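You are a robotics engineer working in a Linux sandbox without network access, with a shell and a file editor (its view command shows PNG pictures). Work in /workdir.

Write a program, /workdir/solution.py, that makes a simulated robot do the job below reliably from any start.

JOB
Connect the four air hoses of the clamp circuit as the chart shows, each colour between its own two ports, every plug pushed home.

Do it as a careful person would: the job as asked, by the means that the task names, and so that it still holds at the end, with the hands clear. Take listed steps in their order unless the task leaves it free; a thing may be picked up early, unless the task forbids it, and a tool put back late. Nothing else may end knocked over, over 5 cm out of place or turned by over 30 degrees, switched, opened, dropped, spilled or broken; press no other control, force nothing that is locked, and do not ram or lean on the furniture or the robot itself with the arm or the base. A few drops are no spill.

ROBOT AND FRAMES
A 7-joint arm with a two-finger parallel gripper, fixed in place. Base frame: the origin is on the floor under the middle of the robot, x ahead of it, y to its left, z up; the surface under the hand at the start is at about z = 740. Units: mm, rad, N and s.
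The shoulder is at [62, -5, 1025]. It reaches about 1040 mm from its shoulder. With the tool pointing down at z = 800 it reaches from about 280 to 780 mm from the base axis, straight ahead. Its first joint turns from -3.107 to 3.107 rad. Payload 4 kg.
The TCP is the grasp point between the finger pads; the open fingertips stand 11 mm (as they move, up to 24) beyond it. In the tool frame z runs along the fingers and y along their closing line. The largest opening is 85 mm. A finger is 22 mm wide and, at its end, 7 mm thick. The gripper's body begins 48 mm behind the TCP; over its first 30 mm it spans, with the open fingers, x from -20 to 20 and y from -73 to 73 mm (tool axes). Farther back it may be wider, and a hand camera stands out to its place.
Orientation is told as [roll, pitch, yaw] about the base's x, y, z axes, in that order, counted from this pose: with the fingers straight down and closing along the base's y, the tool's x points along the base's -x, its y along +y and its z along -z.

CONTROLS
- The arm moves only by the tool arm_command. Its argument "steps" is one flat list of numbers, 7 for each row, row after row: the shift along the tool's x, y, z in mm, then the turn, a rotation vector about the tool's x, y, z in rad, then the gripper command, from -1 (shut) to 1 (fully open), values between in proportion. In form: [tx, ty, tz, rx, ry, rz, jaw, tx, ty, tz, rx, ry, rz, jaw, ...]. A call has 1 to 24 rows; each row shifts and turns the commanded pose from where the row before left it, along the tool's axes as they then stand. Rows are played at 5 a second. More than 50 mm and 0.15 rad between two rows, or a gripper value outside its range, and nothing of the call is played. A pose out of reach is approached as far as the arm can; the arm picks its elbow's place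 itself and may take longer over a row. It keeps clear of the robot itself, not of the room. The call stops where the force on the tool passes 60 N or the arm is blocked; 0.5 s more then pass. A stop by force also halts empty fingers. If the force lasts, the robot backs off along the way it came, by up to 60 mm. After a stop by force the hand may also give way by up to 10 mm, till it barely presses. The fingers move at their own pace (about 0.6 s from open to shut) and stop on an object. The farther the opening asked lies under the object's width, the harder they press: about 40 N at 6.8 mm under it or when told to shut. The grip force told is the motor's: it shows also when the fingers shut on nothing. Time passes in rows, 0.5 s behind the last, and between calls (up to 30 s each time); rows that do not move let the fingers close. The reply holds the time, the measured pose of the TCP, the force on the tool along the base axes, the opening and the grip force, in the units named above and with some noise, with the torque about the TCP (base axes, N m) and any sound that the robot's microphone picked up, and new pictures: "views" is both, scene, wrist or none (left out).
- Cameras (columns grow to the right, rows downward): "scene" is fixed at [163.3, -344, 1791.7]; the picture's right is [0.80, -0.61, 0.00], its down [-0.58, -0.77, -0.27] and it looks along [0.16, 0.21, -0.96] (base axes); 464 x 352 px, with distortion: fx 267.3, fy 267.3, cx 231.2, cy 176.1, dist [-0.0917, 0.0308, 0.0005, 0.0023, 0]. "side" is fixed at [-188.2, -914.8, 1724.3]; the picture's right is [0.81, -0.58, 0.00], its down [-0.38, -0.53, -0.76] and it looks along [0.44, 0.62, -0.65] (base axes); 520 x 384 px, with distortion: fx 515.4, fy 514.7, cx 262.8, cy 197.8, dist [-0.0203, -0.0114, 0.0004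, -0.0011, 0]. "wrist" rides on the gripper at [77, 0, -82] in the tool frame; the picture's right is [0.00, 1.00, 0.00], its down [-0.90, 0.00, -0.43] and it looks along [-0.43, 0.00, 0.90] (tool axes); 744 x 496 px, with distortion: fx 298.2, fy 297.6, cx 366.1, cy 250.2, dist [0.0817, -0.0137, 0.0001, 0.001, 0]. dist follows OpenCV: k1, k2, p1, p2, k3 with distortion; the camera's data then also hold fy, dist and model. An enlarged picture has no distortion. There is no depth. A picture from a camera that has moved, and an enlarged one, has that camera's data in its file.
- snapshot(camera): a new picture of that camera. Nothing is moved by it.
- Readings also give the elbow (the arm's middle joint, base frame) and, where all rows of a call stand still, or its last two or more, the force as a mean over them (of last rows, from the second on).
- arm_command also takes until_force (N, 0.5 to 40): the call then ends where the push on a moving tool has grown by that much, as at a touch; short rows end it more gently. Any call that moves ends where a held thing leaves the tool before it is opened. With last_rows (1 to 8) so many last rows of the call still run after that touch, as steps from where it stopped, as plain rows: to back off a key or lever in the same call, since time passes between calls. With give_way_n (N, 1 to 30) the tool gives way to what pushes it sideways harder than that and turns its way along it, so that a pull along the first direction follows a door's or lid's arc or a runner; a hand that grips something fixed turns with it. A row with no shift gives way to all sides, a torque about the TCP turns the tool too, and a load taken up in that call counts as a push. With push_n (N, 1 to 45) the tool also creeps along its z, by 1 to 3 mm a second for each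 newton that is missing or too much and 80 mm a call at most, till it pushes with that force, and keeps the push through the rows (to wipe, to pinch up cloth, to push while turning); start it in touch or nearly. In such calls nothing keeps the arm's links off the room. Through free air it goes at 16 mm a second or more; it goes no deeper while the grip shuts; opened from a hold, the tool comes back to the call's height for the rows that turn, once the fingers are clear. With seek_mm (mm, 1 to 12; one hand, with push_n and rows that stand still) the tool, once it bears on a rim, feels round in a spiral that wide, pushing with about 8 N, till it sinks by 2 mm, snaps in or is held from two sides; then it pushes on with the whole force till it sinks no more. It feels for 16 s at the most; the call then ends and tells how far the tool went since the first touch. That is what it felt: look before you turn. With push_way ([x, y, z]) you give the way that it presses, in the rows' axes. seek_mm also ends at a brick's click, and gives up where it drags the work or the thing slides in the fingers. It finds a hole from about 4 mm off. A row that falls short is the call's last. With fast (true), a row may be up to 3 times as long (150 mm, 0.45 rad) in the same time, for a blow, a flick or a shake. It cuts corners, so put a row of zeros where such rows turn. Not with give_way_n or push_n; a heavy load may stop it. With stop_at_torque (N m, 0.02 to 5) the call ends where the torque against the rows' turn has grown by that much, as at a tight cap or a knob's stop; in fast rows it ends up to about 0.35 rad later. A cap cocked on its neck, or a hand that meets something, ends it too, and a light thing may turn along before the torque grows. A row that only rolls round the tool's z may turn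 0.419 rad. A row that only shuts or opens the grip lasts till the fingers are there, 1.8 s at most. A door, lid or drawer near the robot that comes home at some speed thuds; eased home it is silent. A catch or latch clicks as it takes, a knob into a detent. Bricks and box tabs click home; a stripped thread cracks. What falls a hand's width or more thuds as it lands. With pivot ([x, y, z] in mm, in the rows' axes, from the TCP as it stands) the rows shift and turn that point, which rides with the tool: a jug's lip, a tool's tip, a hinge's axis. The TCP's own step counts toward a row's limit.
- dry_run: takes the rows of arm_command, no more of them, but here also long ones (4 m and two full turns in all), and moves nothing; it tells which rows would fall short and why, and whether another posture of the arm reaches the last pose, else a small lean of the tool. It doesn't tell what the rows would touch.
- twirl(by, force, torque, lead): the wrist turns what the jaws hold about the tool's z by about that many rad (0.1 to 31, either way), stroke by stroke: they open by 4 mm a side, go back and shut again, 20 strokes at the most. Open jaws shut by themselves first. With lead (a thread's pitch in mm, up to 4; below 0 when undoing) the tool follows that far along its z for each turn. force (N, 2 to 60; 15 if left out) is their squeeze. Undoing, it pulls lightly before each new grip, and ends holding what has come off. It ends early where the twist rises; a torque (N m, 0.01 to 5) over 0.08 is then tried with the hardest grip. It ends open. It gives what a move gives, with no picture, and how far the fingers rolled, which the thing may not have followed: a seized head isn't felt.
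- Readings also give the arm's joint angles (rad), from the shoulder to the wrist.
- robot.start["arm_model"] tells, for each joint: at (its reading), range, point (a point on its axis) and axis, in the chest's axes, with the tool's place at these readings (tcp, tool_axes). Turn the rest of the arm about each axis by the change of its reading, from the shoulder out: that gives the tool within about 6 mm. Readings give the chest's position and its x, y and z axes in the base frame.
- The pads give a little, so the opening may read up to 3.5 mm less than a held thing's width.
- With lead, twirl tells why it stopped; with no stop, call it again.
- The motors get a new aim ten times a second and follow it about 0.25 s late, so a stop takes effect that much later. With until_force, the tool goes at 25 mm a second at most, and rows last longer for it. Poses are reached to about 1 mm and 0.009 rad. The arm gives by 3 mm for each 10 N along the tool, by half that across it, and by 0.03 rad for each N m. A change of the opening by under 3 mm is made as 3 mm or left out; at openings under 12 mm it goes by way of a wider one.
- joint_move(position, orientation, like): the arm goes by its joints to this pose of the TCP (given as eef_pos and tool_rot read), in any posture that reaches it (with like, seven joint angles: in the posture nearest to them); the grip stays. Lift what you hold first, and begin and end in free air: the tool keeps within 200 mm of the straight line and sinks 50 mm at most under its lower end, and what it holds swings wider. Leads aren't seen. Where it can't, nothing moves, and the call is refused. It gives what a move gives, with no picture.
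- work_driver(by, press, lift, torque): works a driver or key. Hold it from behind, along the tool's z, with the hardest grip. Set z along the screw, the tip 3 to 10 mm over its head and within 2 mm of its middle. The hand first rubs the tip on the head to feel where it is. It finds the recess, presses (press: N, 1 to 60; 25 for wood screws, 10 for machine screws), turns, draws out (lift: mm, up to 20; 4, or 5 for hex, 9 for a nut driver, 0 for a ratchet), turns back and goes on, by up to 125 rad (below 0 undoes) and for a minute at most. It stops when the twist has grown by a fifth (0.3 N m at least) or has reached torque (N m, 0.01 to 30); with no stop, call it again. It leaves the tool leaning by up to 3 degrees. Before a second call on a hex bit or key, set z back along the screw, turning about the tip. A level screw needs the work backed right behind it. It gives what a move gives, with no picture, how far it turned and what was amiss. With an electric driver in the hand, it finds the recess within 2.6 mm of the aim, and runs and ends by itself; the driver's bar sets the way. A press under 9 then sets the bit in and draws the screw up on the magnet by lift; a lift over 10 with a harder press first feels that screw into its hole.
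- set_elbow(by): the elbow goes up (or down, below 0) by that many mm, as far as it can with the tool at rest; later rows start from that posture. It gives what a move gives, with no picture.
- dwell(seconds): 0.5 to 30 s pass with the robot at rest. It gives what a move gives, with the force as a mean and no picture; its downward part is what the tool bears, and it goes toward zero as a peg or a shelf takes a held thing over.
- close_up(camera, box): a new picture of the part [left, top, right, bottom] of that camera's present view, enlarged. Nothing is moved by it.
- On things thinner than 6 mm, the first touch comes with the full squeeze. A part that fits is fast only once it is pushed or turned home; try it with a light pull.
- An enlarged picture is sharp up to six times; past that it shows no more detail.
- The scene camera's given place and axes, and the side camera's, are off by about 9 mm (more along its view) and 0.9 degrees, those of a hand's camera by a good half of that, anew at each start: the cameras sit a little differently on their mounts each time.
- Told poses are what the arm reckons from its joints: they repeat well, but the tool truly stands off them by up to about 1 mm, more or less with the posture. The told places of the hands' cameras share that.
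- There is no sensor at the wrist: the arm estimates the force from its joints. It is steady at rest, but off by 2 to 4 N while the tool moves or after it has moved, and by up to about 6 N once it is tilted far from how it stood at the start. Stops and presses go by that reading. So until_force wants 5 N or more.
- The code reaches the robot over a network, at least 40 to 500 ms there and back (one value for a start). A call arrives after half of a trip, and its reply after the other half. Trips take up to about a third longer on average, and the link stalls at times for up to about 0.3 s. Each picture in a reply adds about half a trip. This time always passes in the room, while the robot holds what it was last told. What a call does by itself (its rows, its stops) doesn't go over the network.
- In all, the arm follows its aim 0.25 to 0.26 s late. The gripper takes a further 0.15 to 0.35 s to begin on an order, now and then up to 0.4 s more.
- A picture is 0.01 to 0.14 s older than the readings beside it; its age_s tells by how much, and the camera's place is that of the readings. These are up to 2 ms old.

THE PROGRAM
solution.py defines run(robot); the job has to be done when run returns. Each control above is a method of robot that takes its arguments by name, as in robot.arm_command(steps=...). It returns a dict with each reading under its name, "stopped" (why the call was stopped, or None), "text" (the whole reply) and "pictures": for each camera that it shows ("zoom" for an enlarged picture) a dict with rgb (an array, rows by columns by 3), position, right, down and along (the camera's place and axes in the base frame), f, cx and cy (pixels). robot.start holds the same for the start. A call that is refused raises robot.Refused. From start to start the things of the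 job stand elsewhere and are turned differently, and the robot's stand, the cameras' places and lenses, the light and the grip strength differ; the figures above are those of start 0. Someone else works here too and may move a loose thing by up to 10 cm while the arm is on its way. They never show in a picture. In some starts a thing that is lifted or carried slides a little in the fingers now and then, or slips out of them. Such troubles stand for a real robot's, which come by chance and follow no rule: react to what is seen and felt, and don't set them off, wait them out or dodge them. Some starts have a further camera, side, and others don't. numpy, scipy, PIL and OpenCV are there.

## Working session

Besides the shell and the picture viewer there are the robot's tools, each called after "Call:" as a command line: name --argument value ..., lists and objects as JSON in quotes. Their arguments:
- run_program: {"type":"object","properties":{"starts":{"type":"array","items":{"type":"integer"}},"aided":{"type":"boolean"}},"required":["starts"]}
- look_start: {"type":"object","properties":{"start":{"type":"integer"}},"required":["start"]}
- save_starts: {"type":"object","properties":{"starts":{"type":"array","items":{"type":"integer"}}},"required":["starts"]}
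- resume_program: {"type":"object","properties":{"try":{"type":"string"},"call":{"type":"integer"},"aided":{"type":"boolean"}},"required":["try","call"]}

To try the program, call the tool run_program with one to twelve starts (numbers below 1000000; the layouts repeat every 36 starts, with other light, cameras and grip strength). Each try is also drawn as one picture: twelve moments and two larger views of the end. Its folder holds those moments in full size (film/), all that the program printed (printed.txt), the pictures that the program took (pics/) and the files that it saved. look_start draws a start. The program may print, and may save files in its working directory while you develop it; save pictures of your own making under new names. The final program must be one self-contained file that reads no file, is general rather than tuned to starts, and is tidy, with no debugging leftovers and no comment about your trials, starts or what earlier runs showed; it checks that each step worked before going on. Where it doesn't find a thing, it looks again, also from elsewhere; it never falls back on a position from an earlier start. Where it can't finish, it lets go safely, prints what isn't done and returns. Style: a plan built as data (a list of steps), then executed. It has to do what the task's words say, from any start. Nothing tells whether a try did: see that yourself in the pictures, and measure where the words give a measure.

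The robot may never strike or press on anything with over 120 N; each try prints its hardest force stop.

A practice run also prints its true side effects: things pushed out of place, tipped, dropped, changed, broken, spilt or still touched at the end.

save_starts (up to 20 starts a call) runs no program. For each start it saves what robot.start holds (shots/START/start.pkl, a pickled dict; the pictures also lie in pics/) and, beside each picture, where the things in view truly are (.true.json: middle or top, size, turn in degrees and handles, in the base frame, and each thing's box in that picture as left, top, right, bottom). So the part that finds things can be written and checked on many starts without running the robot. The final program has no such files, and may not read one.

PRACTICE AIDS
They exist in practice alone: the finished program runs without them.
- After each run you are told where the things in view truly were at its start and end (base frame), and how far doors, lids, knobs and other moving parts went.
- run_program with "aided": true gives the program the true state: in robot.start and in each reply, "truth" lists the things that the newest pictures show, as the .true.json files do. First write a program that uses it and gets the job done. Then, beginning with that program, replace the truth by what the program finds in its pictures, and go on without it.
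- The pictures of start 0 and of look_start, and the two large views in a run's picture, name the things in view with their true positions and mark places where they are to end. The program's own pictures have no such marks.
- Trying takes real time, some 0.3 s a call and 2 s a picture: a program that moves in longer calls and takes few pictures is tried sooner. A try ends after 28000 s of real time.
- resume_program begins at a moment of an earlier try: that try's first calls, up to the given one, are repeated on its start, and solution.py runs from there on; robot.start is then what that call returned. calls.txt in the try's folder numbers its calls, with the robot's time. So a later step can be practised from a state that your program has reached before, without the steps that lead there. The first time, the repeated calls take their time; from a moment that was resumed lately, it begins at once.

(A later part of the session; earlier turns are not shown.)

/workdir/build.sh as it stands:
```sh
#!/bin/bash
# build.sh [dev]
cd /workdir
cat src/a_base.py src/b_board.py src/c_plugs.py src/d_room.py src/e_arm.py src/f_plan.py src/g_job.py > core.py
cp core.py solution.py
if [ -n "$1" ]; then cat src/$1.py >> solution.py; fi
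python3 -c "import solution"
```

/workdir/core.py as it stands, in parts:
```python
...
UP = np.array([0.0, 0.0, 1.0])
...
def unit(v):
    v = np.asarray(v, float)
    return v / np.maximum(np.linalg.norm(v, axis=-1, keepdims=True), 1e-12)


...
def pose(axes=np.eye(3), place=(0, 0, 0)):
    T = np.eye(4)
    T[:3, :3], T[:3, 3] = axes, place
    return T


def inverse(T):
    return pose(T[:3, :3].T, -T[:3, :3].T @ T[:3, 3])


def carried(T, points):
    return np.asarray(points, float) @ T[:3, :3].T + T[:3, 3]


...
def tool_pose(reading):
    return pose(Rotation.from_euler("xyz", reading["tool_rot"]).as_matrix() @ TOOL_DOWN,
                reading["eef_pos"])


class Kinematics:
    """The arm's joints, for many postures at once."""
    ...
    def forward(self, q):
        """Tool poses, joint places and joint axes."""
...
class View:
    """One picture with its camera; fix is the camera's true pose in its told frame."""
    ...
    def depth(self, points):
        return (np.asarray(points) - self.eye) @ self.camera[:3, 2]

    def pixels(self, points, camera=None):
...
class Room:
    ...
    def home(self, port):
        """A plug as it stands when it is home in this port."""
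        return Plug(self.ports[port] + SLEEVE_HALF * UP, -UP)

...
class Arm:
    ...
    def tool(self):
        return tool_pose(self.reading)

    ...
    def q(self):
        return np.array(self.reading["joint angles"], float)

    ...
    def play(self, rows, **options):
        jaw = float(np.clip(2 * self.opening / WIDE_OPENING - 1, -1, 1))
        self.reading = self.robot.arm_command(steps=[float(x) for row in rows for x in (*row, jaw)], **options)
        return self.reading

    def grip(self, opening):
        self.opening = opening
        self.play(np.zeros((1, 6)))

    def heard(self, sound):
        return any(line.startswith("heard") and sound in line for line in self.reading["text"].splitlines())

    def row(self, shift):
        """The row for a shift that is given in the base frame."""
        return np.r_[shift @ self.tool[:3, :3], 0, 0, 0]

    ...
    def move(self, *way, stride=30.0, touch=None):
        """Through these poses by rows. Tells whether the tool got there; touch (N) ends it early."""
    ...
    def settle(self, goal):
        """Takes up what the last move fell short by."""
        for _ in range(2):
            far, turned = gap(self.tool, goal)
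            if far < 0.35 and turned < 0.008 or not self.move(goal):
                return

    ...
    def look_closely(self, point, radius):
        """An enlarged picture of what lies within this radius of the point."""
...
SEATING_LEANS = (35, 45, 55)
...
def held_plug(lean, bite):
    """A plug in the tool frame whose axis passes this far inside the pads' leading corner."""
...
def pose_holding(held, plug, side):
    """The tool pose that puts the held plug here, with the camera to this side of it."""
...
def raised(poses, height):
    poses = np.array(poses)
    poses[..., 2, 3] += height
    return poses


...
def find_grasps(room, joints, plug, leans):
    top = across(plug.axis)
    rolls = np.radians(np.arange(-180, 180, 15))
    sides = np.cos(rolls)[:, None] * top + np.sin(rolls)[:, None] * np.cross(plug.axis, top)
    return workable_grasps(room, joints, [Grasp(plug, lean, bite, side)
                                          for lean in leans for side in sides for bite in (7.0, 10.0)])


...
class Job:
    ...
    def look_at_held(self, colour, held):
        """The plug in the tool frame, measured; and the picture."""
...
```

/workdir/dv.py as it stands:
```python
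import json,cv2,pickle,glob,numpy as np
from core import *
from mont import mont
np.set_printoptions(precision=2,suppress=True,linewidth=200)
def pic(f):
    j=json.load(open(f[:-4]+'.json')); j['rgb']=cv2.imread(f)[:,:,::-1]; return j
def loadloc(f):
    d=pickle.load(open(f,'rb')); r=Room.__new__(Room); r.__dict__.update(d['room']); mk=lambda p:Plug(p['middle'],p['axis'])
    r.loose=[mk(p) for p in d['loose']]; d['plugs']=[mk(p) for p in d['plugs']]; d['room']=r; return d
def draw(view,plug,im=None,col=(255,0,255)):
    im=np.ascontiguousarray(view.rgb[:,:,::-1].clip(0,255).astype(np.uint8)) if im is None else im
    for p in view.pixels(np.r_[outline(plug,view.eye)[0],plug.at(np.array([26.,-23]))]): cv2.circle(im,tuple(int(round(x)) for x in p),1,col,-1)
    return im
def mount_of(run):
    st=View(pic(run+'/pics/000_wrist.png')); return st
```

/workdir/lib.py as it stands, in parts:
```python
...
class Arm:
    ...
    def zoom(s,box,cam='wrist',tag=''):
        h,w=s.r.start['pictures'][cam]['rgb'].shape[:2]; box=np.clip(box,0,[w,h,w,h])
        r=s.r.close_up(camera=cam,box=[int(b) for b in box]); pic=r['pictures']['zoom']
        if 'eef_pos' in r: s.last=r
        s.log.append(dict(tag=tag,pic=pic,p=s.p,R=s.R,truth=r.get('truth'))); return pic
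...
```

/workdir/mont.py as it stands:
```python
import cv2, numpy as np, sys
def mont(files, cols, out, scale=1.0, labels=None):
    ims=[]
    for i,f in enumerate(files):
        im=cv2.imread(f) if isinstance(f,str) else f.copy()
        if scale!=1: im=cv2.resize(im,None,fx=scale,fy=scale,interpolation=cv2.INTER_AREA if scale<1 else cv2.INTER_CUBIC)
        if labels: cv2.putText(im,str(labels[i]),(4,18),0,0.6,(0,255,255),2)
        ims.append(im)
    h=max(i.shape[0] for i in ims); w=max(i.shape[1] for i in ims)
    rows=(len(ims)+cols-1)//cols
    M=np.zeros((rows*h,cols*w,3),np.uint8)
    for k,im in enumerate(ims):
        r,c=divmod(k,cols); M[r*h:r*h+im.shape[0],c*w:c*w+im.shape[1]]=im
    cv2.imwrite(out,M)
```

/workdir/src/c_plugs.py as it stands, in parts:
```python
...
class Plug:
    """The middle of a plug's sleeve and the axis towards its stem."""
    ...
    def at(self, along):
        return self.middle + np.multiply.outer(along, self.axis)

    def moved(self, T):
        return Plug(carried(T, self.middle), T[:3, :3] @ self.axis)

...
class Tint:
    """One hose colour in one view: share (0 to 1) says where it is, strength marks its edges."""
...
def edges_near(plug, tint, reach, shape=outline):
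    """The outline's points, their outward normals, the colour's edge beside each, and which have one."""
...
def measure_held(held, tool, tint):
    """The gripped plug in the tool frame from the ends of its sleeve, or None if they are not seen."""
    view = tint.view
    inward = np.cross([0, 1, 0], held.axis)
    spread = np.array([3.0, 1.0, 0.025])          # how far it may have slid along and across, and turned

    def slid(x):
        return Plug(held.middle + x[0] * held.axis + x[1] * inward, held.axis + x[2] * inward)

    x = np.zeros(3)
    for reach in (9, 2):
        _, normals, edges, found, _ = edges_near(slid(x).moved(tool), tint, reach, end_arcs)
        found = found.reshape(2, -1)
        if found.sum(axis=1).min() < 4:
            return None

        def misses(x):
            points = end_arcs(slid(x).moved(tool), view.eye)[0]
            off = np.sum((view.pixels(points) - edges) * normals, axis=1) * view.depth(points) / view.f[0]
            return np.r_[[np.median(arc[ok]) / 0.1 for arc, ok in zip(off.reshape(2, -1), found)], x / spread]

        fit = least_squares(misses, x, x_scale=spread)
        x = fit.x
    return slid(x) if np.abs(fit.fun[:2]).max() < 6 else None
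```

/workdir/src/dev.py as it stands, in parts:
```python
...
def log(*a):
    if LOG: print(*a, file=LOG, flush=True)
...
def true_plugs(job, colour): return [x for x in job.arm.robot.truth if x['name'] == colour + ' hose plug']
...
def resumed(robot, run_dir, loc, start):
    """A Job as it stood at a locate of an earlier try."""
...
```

Call:
resume_program --try "runs/011_start1" --call 35 --aided true

```text
start 1: the program ran to its end; ended at 189 s after 64 calls; force stops 0; side effects: ah yellow hose a is still touched; picture: runs/012_start1/film.png
truly, at the start (base frame, mm): blue air hose middle [252.0, -734.0, 743.0]; blue hose plug middle [320.0, -652.0, 747.0], turned 33.0 degrees; blue hose plug middle [359.0, -727.0, 747.0], turned 24.0 degrees; red air hose middle [610.0, -92.0, 743.0]; red hose plug middle [526.0, -159.0, 747.0], turned 69.0 degrees; red hose plug middle [601.0, -199.0, 747.0], turned 62.0 degrees; yellow air hose middle [-29.0, -614.0, 743.0]; yellow hose plug middle [58.0, -553.0, 747.0], turned 13.0 degrees; yellow hose plug middle [75.0, -636.0, 747.0], turned 0.0 degrees; green air hose middle [695.0, -238.0, 743.0]; green hose plug middle [633.0, -324.0, 747.0], turned 68.0 degrees; green hose plug middle [715.0, -343.0, 747.0], turned 97.0 degrees
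truly, at the end (base frame, mm): blue air hose middle [252.0, -734.0, 743.0]; blue hose plug middle [320.0, -652.0, 747.0], turned 33.0 degrees; blue hose plug middle [359.0, -727.0, 747.0], turned 24.0 degrees; red air hose middle [610.0, -92.0, 743.0]; red hose plug middle [526.0, -159.0, 747.0], turned 69.0 degrees; red hose plug middle [601.0, -199.0, 747.0], turned 62.0 degrees; yellow air hose middle [198.0, -472.0, 794.0]; yellow hose plug middle [261.0, -498.0, 825.0], turned -165.0 degrees; yellow hose plug middle [86.0, -521.0, 747.0], turned -63.0 degrees; green air hose middle [695.0, -238.0, 743.0]; green hose plug middle [633.0, -324.0, 747.0], turned 68.0 degrees; green hose plug middle [715.0, -343.0, 747.0], turned 97.0 degrees
```

```bash
cd /workdir; d=$(ls -d runs/* | tail -1); echo $d; grep -v "^   #" $d/log.txt | cut -c1-220
```

```text
runs/012_start1
#1  held [-5.6  0.  19.3] d [-0.   0.  -0.4] lean 35.2 err [-0.1  0.   0.1] tilt 1
#3  held [-5.1  0.  18.8] d [ 0.5  0.  -0.9] lean 35.6 err [0.7 1.  0.3] tilt 4
bore [-0.1 -0.4  0.3] -0.17630569534219917 -0.3568472501066559
(0, 0) [-0.67 -0.09  2.87] [ 0.37 -0.47  3.07] [0.57 0.96 3.09] -> [-0.1  -0.02 -2.34] F [-1.52  2.06  6.7 ] 
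(0, 1) [-0.7   1.51  2.91] [0.51 1.06 2.69] [0.25 0.51 3.56] -> [-0.45  0.29 -2.8 ] F [0.16 0.99 5.9 ] 
(0, -1) [ 0.11 -0.76  2.93] [-0.28 -0.8   3.13] [-0.3  -0.89  3.13] -> [-0.44 -0.38 -1.89] F [0.11 2.35 1.3 ] stop
(0, 1.8) [-0.63  2.19  2.99] [0.5  0.93 2.86] [-0.52  1.43  3.49] -> [-0.4   0.68 -2.49] F [-0.64 -0.45  6.  ] 
(0, -1.8) [-0.06 -0.87  2.96] [ 0.06 -1.94  2.66] [ 0.52 -2.22  3.66] -> [ 0.98 -2.45 -0.04] F [ 0.55 -0.66  2.6 ] stop
(0, 2.6) [-1.25  3.01  3.39] [0.47 2.2  3.03] [0.61 2.11 3.56] -> [0.86 2.74 0.16] F [1.04 0.03 1.3 ] stop
(1, 0) [0.86 0.36 2.43] [0.63 0.38 2.66] [ 0.86 -0.85  3.76] -> [-0.15  0.11 -2.04] F [-1.24  1.16  5.7 ] 
(-1, 0) [-1.52 -0.57  3.29] [-0.51  0.16  2.85] [-0.9   0.25  2.59] -> [-0.38 -0.05 -3.09] F [0.36 1.35 6.  ] 
(1.8, 0) [2.36 0.25 2.53] [1.1  0.31 2.33] [ 2.07 -0.6   3.56] -> [2.21 0.29 0.06] F [0.85 0.08 1.6 ] stop
(-1.8, 0) [-1.8   0.01  3.26] [-1.68 -0.42  3.36] [-1.68 -0.34  3.16] -> [-0.73 -0.04 -1.91] F [1.69 1.31 7.1 ] 
(2.6, 0) [2.62 0.49 2.86] [ 2.42 -0.09  2.96] [2.45 0.01 2.96] -> [ 3.36 -0.85 -0.07] F [0.41 1.13 0.7 ] stop
(-2.6, 0) [-3.45  0.27  2.76] [-2.28  0.17  2.46] [-2.13  0.3   3.63] -> [-0.83 -0.11 -1.99] F [ 1.05 -1.11  1.9 ] stop
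#64  held [-5.27  0.   18.95] d [ 0.32  0.   -0.73] lean 35.5 err [-0.1   0.6   0.92] tilt 4
```

```bash
cd /workdir; cat > t12.py <<'EOF'
from dv import *
st=pickle.load(open('shots/1/start.pkl','rb'))
mount=inverse(tool_pose(st))@View(st['pictures']['wrist']).told
print(mount.round(3))
for f in ['runs/011_start1/pics/%03d_zoom.png'%n for n in (49,53,132,136)]+sorted(glob.glob('runs/012_start1/pics/*zoom.png')):
    v=View(pic(f)); tool=v.told@inverse(mount); a=tool[:3,:3]@held_plug(35,7).axis
    print(f[-20:],np.degrees(a[:2]))
EOF
python3 t12.py; cat runs/012_start1/pics/$(ls runs/012_start1/pics | grep zoom.json | tail -1) | head -c 600; ls runs/012_start1/pics | tail
```

```text
[[  0.    -0.9   -0.43  77.4 ]
 [  1.    -0.     0.    -0.5 ]
 [ -0.    -0.43   0.9  -80.7 ]
 [  0.     0.     0.     1.  ]]
t1/pics/049_zoom.png [0.1  0.09]
t1/pics/053_zoom.png [-0.3  -0.13]
t1/pics/132_zoom.png [ 0.06 -0.01]
t1/pics/136_zoom.png [5.22 5.49]
t1/pics/050_zoom.png [0.08 0.1 ]
t1/pics/052_zoom.png [-0.43  0.37]
t1/pics/122_zoom.png [-0.33 -0.06]
{"position": [381.7, -465.0, 860.9], "right": [0.2565, -0.9665, 0.001], "down": [-0.4724, -0.1245, 0.8725], "along": [-0.8433, -0.2243, -0.4884], "f": 745.6, "cx": 419.9, "cy": 138.5, "age_s": 0.042}050_zoom.json
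050_zoom.png
052_zoom.json
052_zoom.png
122_zoom.json
122_zoom.png
```

```bash
cd /workdir; cat > t12.py <<'EOF'
from dv import *
st=pickle.load(open('shots/1/start.pkl','rb')); d=loadloc('runs/011_start1/loc023.pkl')
mount=inverse(tool_pose(st))@View(st['pictures']['wrist']).told
ims=[]
for f in sorted(glob.glob('runs/012_start1/pics/*zoom.png')):
    v=View(pic(f),d['fix']); tool=v.told@inverse(mount); t=Tint(v,'yellow',d['room'].board)
    h=held_plug(35,7).moved(tool)
    pts,nrm,edge,found,off=edges_near(h,t,3,end_arcs)
    o=np.sum((edge-v.pixels(pts))*nrm,axis=1)*v.depth(h.middle)/v.f[0]
    print(o[:9],o[9:])
    v.rgb=(v.rgb/255)**0.6*255
    ims+=[draw(v,h)[130:,270:480]]
mont(ims,3,'v/a.png',2.2)
EOF
python3 t12.py
```

```text
[-0.33 -0.33 -0.14 -0.24 -0.23 -0.23 -0.23 -0.21 -0.17] [0.36 0.39 0.39 0.39 0.37 0.36 0.37 0.34 0.3 ]
[ 0.2   0.   -0.1  -0.1  -0.11 -0.11 -0.07 -0.05  0.02] [0.46 0.47 0.52 0.53 0.52 0.51 0.46 0.4  0.26]
[-0.13  3.   -0.12 -0.17 -0.14 -0.15 -0.13 -0.1  -0.03] [0.41 0.47 0.48 0.52 0.52 0.49 0.46 0.41 0.33]
```

View /workdir/v/a.png

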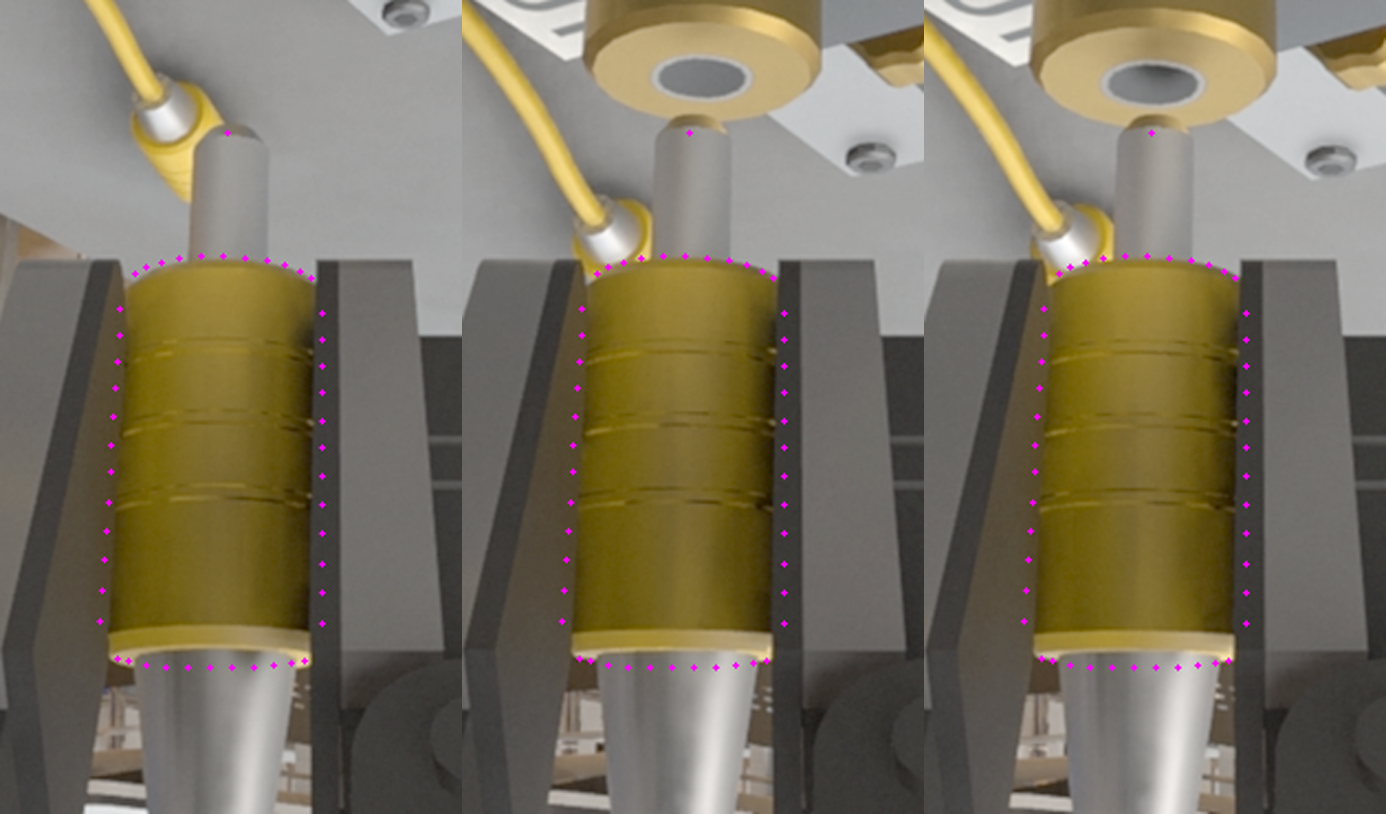

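```bash
cd /workdir; sed -i 's/spread = np.array(\[3.0, 1.0, 0.025\]) /spread = np.array([3.0, 1.5, 0.045]) /' src/c_plugs.py
cat > src/x1.py <<'EOF'
exec(open('/workdir/src/dev.py').read())
def run(robot):
    job=resumed(robot,'runs/011_start1',23,1); arm,room=job.arm,job.room
    held=held_plug(35,7); side=-arm.tool[:3,2]; d=unit(side*[1,1,0]); l=np.cross(UP,d); port=room.ports['OUT']
    arm.move(raised(pose_holding(held,room.home('OUT'),side),19),stride=12)
    held,view=job.look_at_held('yellow',held_plug(35,7))
    def tip():
        t=carried(arm.tool,held.at(26))-port; return np.array([t@d,t@l,t[2]]).round(1)
    arm.move(pose_holding(held,Plug(port+29*UP,-UP),side)); f0=arm.force
    def show(tag):
        F=arm.force-f0; log(tag,tip(),'F',np.array([F@d,F@l,F[2]]),'w',arm.reading['grip_width'],arm.heard('snap'),arm.reading['stopped'])
    for k in range(7):
        arm.play([arm.row(-1.5*UP)]*2+[np.zeros(6)]); show(k)
        if (arm.force-f0)[2]>27 or arm.heard('snap'): break
    arm.play([arm.row((arm.force-f0)/3.3),np.zeros(6)]); show('relieve')
    arm.grip(26); show('open')
    v=arm.look_closely(port+15*UP,45); log(true_plugs(job,'yellow'))
    plug=held.moved(arm.tool)
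    up=pose(np.stack([d,np.cross(-UP,d),-UP],1),np.r_[port[:2],plug.middle[2]+13+24.2+3])
    arm.move(raised(arm.tool,10),up,stride=15); arm.settle(up); show('upright')
    v=arm.look_closely(port+15*UP,45)
    arm.grip(0); show('grip'); f0=arm.force
    v=arm.look_closely(port+15*UP,45)
    for k in range(14):
        arm.play([arm.row(-1.0*UP)]*2+[np.zeros(6)]); F=arm.force-f0
        log(k,(arm.tool[:3,3]-port-24.2*UP),F,arm.reading['grip_width'],arm.heard('snap'))
        if F[2]>50 or arm.heard('snap'): break
    v=arm.look_closely(port+15*UP,45); log(true_plugs(job,'yellow'))
EOF
./build.sh x1
```

```text
(no output)
```

Call:
resume_program --try "runs/011_start1" --call 35 --aided true

```text
start 1: the program ran to its end; ended at 148 s after 34 calls; force stops 0; side effects: ah yellow hose a is still touched; ah yellow hose is still touched; picture: runs/013_start1/film.png
truly, at the start (base frame, mm): blue air hose middle [252.0, -734.0, 743.0]; blue hose plug middle [320.0, -652.0, 747.0], turned 33.0 degrees; blue hose plug middle [359.0, -727.0, 747.0], turned 24.0 degrees; red air hose middle [610.0, -92.0, 743.0]; red hose plug middle [526.0, -159.0, 747.0], turned 69.0 degrees; red hose plug middle [601.0, -199.0, 747.0], turned 62.0 degrees; yellow air hose middle [-29.0, -614.0, 743.0]; yellow hose plug middle [58.0, -553.0, 747.0], turned 13.0 degrees; yellow hose plug middle [75.0, -636.0, 747.0], turned 0.0 degrees; green air hose middle [695.0, -238.0, 743.0]; green hose plug middle [633.0, -324.0, 747.0], turned 68.0 degrees; green hose plug middle [715.0, -343.0, 747.0], turned 97.0 degrees
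truly, at the end (base frame, mm): blue air hose middle [252.0, -734.0, 743.0]; blue hose plug middle [320.0, -652.0, 747.0], turned 33.0 degrees; blue hose plug middle [359.0, -727.0, 747.0], turned 24.0 degrees; red air hose middle [610.0, -92.0, 743.0]; red hose plug middle [526.0, -159.0, 747.0], turned 69.0 degrees; red hose plug middle [601.0, -199.0, 747.0], turned 62.0 degrees; yellow air hose middle [201.0, -472.0, 791.0]; yellow hose plug middle [264.0, -499.0, 814.0], turned -165.0 degrees; yellow hose plug middle [86.0, -521.0, 747.0], turned -63.0 degrees; green air hose middle [695.0, -238.0, 743.0]; green hose plug middle [633.0, -324.0, 747.0], turned 68.0 degrees; green hose plug middle [715.0, -343.0, 747.0], turned 97.0 degrees
```

```bash
cd /workdir; d=$(ls -d runs/* | tail -1); echo $d; grep -v "^   #" $d/log.txt | cut -c1-200; python3 -c "
from mont import mont
import glob
fs=sorted(glob.glob('$d/pics/*zoom.png'))
mont(fs[1:],4,'v/a.png',0.5)"
```

```text
runs/013_start1
#2  held [-5.5  0.  19.3] d [ 0.   0.  -0.4] lean 35.3 err [ 0.1 -0.1  0.6] tilt 1
0 [-0.2 -0.3 -0. ] F [ 0.4 -0.3  0. ] w 14.8 False None
1 [-0.4 -0.5 -2. ] F [ 0.4 -0.6  2.4] w 14.8 False None
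2 [ 0.1 -0.7 -3. ] F [-0.1  0.5  6. ] w 14.8 False None
3 [ 0.  -0.6 -3.7] F [ 0.1  1.5 10.1] w 14.8 False None
4 [ 0.3 -0.2 -6.8] F [ 0.4  2.3 10.3] w 14.8 False None
5 [ 0.3 -0.2 -7.1] F [ 0.4  3.5 15.1] w 14.8 False None
6 [ 0.2 -0.4 -7.7] F [ 0.3  4.8 19. ] w 14.8 False None
relieve [ 0.1 -0.3 -7.7] F [0.  0.8 8.3] w 14.8 False None
open [ 0.1 -0.2 -7.9] F [0.2 0.7 0.1] w 26.5 False None
[{'name': 'yellow hose plug', 'centre': [264.0, -497.0, 815.0], 'size': [15.0, 15.0, 49.0], 'yaw': -165.0, 'tilt': 1, 'foot_top_z': [790.0, 839.0]}, {'name': 'yellow hose plug', 'centre': [86.0, -521.
upright [ 9.2 -0.  18. ] F [ 0.1 -1.3 -0.8] w 26.5 False None
grip [ 9.2 -0.3 18. ] F [ 0.1 -2.  -0.6] w 9.2 False None
0 [-0.2 -0.2 34.3] [-0.4  1.   3.6] 9.2 False
1 [-0.1 -0.3 34.3] [-0.7  1.9  6.9] 9.2 False
2 [-0.1 -0.4 34.3] [-1.1  2.8 10.3] 9.2 False
3 [-0.  -0.6 34.3] [-1.4  3.4 13.6] 9.2 False
4 [ 0.2 -0.5 34.3] [-1.3  3.3 16.4] 9.2 False
5 [ 0.3 -1.3 34. ] [-1.8  3.4 18.8] 9.2 False
6 [ 0.8 -2.  33.9] [-1.7  3.6 21.3] 9.2 False
7 [ 0.7 -2.7 33.3] [-0.8  3.1 23. ] 9.2 False
8 [ 0.7 -2.9 33.2] [-1.3  4.  26.2] 9.2 False
9 [ 0.6 -2.9 33.2] [-1.9  5.2 29.5] 9.2 False
10 [ 0.5 -3.  33.1] [-2.3  6.2 32.7] 9.2 False
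11 [ 0.4 -3.1 33.1] [-2.9  7.1 36. ] 9.2 False
12 [ 0.3 -3.1 33. ] [-3.2  8.3 39.3] 9.2 False
13 [ 0.2 -3.2 33. ] [-4.6  9.1 42.4] 9.2 False
[{'name': 'yellow hose plug', 'centre': [264.0, -499.0, 814.0], 'size': [15.0, 15.0, 49.0], 'yaw': -165.0, 'tilt': 5, 'foot_top_z': [789.0, 839.0]}, {'name': 'yellow hose plug', 'centre': [86.0, -521.
```

View /workdir/v/a.png

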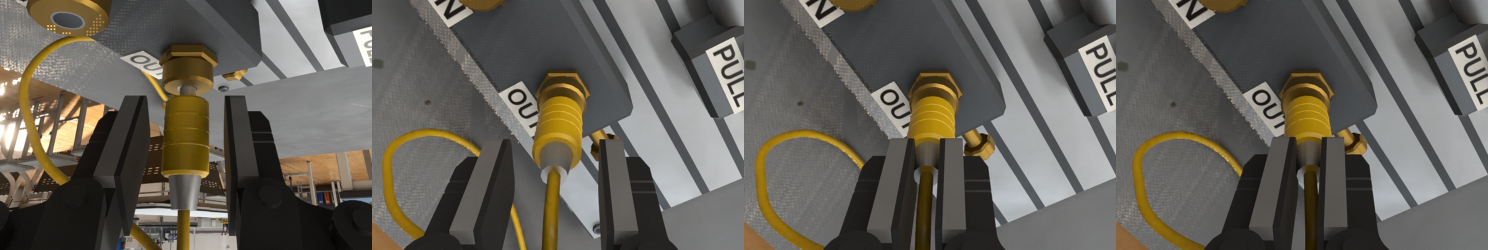

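```bash
cd /workdir; cat > src/x1.py <<'EOF'
exec(open('/workdir/src/dev.py').read())
def run(robot):
    job=resumed(robot,'runs/011_start1',23,1); arm,room=job.arm,job.room
    held=held_plug(35,7); side=-arm.tool[:3,2]; d=unit(side*[1,1,0]); l=np.cross(UP,d); port=room.ports['OUT']
    arm.move(raised(pose_holding(held,room.home('OUT'),side),19),stride=12)
    held,view=job.look_at_held('yellow',held_plug(35,7))
    def tip():
        t=carried(arm.tool,held.at(26))-port; return np.array([t@d,t@l,t[2]]).round(1)
    arm.move(pose_holding(held,Plug(port+29*UP,-UP),side)); f0=arm.force
    def show(tag):
        F=arm.force-f0; log(tag,tip(),'F',np.array([F@d,F@l,F[2]]),'w',arm.reading['grip_width'],arm.heard('snap'),arm.reading['stopped'],'tilt',np.degrees(arm.tool[:2,:3]@held.axis))
    for k in range(20):
        load=arm.force-f0
        if load[2]>54: break
        step=min(4 if load[2]<25 else 2,(55-load[2])/1.7)
        arm.play([arm.row(np.r_[0.25*load[:2],-step]/2)]*2+[np.zeros(6)]); show(k)
        if arm.heard('snap'): break
    log(arm.reading['text'])
    for k in range(2):
        load=arm.force-f0; arm.play([arm.row(load*[.25,.25,.55]/2)]*2+[np.zeros(6)]); show('relieve')
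    arm.grip(26); show('open')
    v=arm.look_closely(port+15*UP,45); log(true_plugs(job,'yellow'))
EOF
./build.sh x1
```

```text
(no output)
```

Call:
resume_program --try "runs/011_start1" --call 35 --aided true

```text
start 1: the program ran to its end; ended at 123 s after 14 calls; force stops 0; side effects: none; picture: runs/014_start1/film.png
truly, at the start (base frame, mm): blue air hose middle [252.0, -734.0, 743.0]; blue hose plug middle [320.0, -652.0, 747.0], turned 33.0 degrees; blue hose plug middle [359.0, -727.0, 747.0], turned 24.0 degrees; red air hose middle [610.0, -92.0, 743.0]; red hose plug middle [526.0, -159.0, 747.0], turned 69.0 degrees; red hose plug middle [601.0, -199.0, 747.0], turned 62.0 degrees; yellow air hose middle [-29.0, -614.0, 743.0]; yellow hose plug middle [58.0, -553.0, 747.0], turned 13.0 degrees; yellow hose plug middle [75.0, -636.0, 747.0], turned 0.0 degrees; green air hose middle [695.0, -238.0, 743.0]; green hose plug middle [633.0, -324.0, 747.0], turned 68.0 degrees; green hose plug middle [715.0, -343.0, 747.0], turned 97.0 degrees
truly, at the end (base frame, mm): blue air hose middle [252.0, -734.0, 743.0]; blue hose plug middle [320.0, -652.0, 747.0], turned 33.0 degrees; blue hose plug middle [359.0, -727.0, 747.0], turned 24.0 degrees; red air hose middle [610.0, -92.0, 743.0]; red hose plug middle [526.0, -159.0, 747.0], turned 69.0 degrees; red hose plug middle [601.0, -199.0, 747.0], turned 62.0 degrees; yellow air hose middle [200.0, -470.0, 789.0]; yellow hose plug middle [264.0, -497.0, 810.0], turned -165.0 degrees; yellow hose plug middle [86.0, -521.0, 747.0], turned -63.0 degrees; green air hose middle [695.0, -238.0, 743.0]; green hose plug middle [633.0, -324.0, 747.0], turned 68.0 degrees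; green hose plug middle [715.0, -343.0, 747.0], turned 97.0 degrees
```

```bash
cd /workdir; d=$(ls -d runs/* | tail -1); echo $d; grep -v "^   #" $d/log.txt | cut -c1-200
```

```text
runs/014_start1
#2  held [-5.6  0.  19.3] d [ 0.   0.  -0.4] lean 35.4 err [0.2 0.8 0.4] tilt 1
0 [-0.3 -0.5 -0.9] F [-0.5 -1.1  0.2] w 14.8 False None tilt [-0.1 -0.1]
1 [-0.2 -0.6 -2.2] F [0.1 0.2 5.7] w 14.8 False None tilt [-0.2 -0.1]
2 [-0.1 -0.6 -2.2] F [-0.2  2.  11.5] w 14.8 False None tilt [-0.4 -0.3]
3 [-0.  -0.4 -6.5] F [1.9 0.7 9. ] w 14.8 False None tilt [-0.4 -0.3]
4 [-0.1 -0.3 -7.6] F [ 1.9  2.2 15.7] w 14.8 False None tilt [-0.5 -0.5]
5 [-0.1 -0.5 -8.2] F [ 1.3  4.1 21.4] w 14.8 False None tilt [-0.7 -0.6]
6 [  0.1  -0.4 -12.1] F [ 0.1  1.3 21.1] w 14.8 True None tilt [-0.7 -0.8]
time_s: 118.8
eef_pos: [279.5, -492.3, 824.3]
tool_rot: [0.012, -0.633, -2.89]
contact_force: [-0.8, 3.1, 21.4]
moment: [-0.14, 0.34, 0.29]
grip_width: 14.8
gripper_force: 40.7
joint angles: [-0.667, 0.979, 0.354, 1.272, 0.309, 1.197, 1.011]
elbow: [331.9, -220.9, 1258.0]
joints allow a turn about the tool's z of: [4.887, -2.443]
chest position: [-0.2, 0.5, 1024.8]
chest axes: [[1.0, 0.0, 0.0002], [0.0, 1.0, -0.0004], [-0.0002, 0.0004, 1.0]]
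heard: snap
relieve [  0.1  -0.3 -12.8] F [ 0.2 -4.6  0.2] w 14.8 False None tilt [-0.2 -0.5]
relieve [  0.2  -0.3 -12.8] F [ 0.3 -3.2  0.3] w 14.8 False None tilt [-0.1 -0.4]
open [  1.1   0.9 -13. ] F [ 0.6 -1.1  0.1] w 26.5 False None tilt [-0.1 -0.3]
[{'name': 'yellow hose plug', 'centre': [264.0, -497.0, 810.0], 'size': [15.0, 15.0, 49.0], 'yaw': -165.0, 'tilt': 1, 'foot_top_z': [785.0, 834.0]}, {'name': 'yellow hose plug', 'centre': [86.0, -521.
```

```bash
cd /workdir; cat > t12.py <<'EOF'
from dv import *
st=pickle.load(open('shots/1/start.pkl','rb')); K=Kinematics(st); d=loadloc('runs/011_start1/loc230.pkl'); room=d['room']
g=find_grasps(room,K,d['plugs'][0],SEATING_LEANS)
for x in g[:3]:
    T,P,A=K.forward(x.q[None]); print(x.cost,x.q,P[0].round(),T[0,:3,3].round())
print(d['plugs'][0].middle, room.ports['OUT'])
EOF
python3 t12.py; sed -n '236,246p' runs/011_start1/calls.txt;  python3 -c "
from mont import mont
mont(['runs/011_start1/pics/273_zoom.png','runs/011_start1/pics/268_zoom.png','shots/1/pics/000_scene.png','shots/1/pics/000_side.png'],2,'v/a.png',0.9)"; ls shots/1/pics
```

```text
2.2199999999999998 [-2.56  1.3  -0.9   2.07 -0.23  0.26  2.06] [[  60.    0.  896.]
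 [  57.    5. 1025.]
 [-116. -102. 1081.]
 [-281. -217. 1141.]
 [-143. -302. 1010.]
 [ -75. -344.  941.]
 [  58. -377.  845.]] [ 171. -405.  763.]
2.2642718371526476 [-2.17  0.94 -0.45  2.12 -1.17  0.46  2.78] [[  60.    0.  896.]
 [  56.    3. 1025.]
 [ -46. -134. 1148.]
 [-136. -277. 1274.]
 [ -70. -327. 1083.]
 [ -40. -352.  984.]
 [  75. -381.  866.]] [ 173. -406.  765.]
2.32 [-2.45  1.16 -0.9   2.11  0.11  0.2   1.57] [[  60.    0.  896.]
 [  57.    4. 1025.]
 [ -96. -114. 1109.]
 [-240. -239. 1198.]
 [-106. -315. 1058.]
 [ -40. -353.  984.]
 [  75. -381.  866.]] [ 173. -406.  765.]
[ 183.7  -408.25  747.6 ] [ 263.61 -496.51  798.16]
236 513.1 s arm_command
237 514.6 s arm_command
238 515.7 s arm_command
239 516.8 s arm_command
240 518.1 s arm_command
241 520.8 s arm_command
242 522.1 s arm_command
243 523.8 s arm_command
244 526.7 s arm_command
245 526.9 s close_up
246 530.0 s arm_command
000_scene.json
000_scene.png
000_scene.true.json
000_side.json
000_side.png
000_side.true.json
000_wrist.json
000_wrist.png
000_wrist.true.json
```

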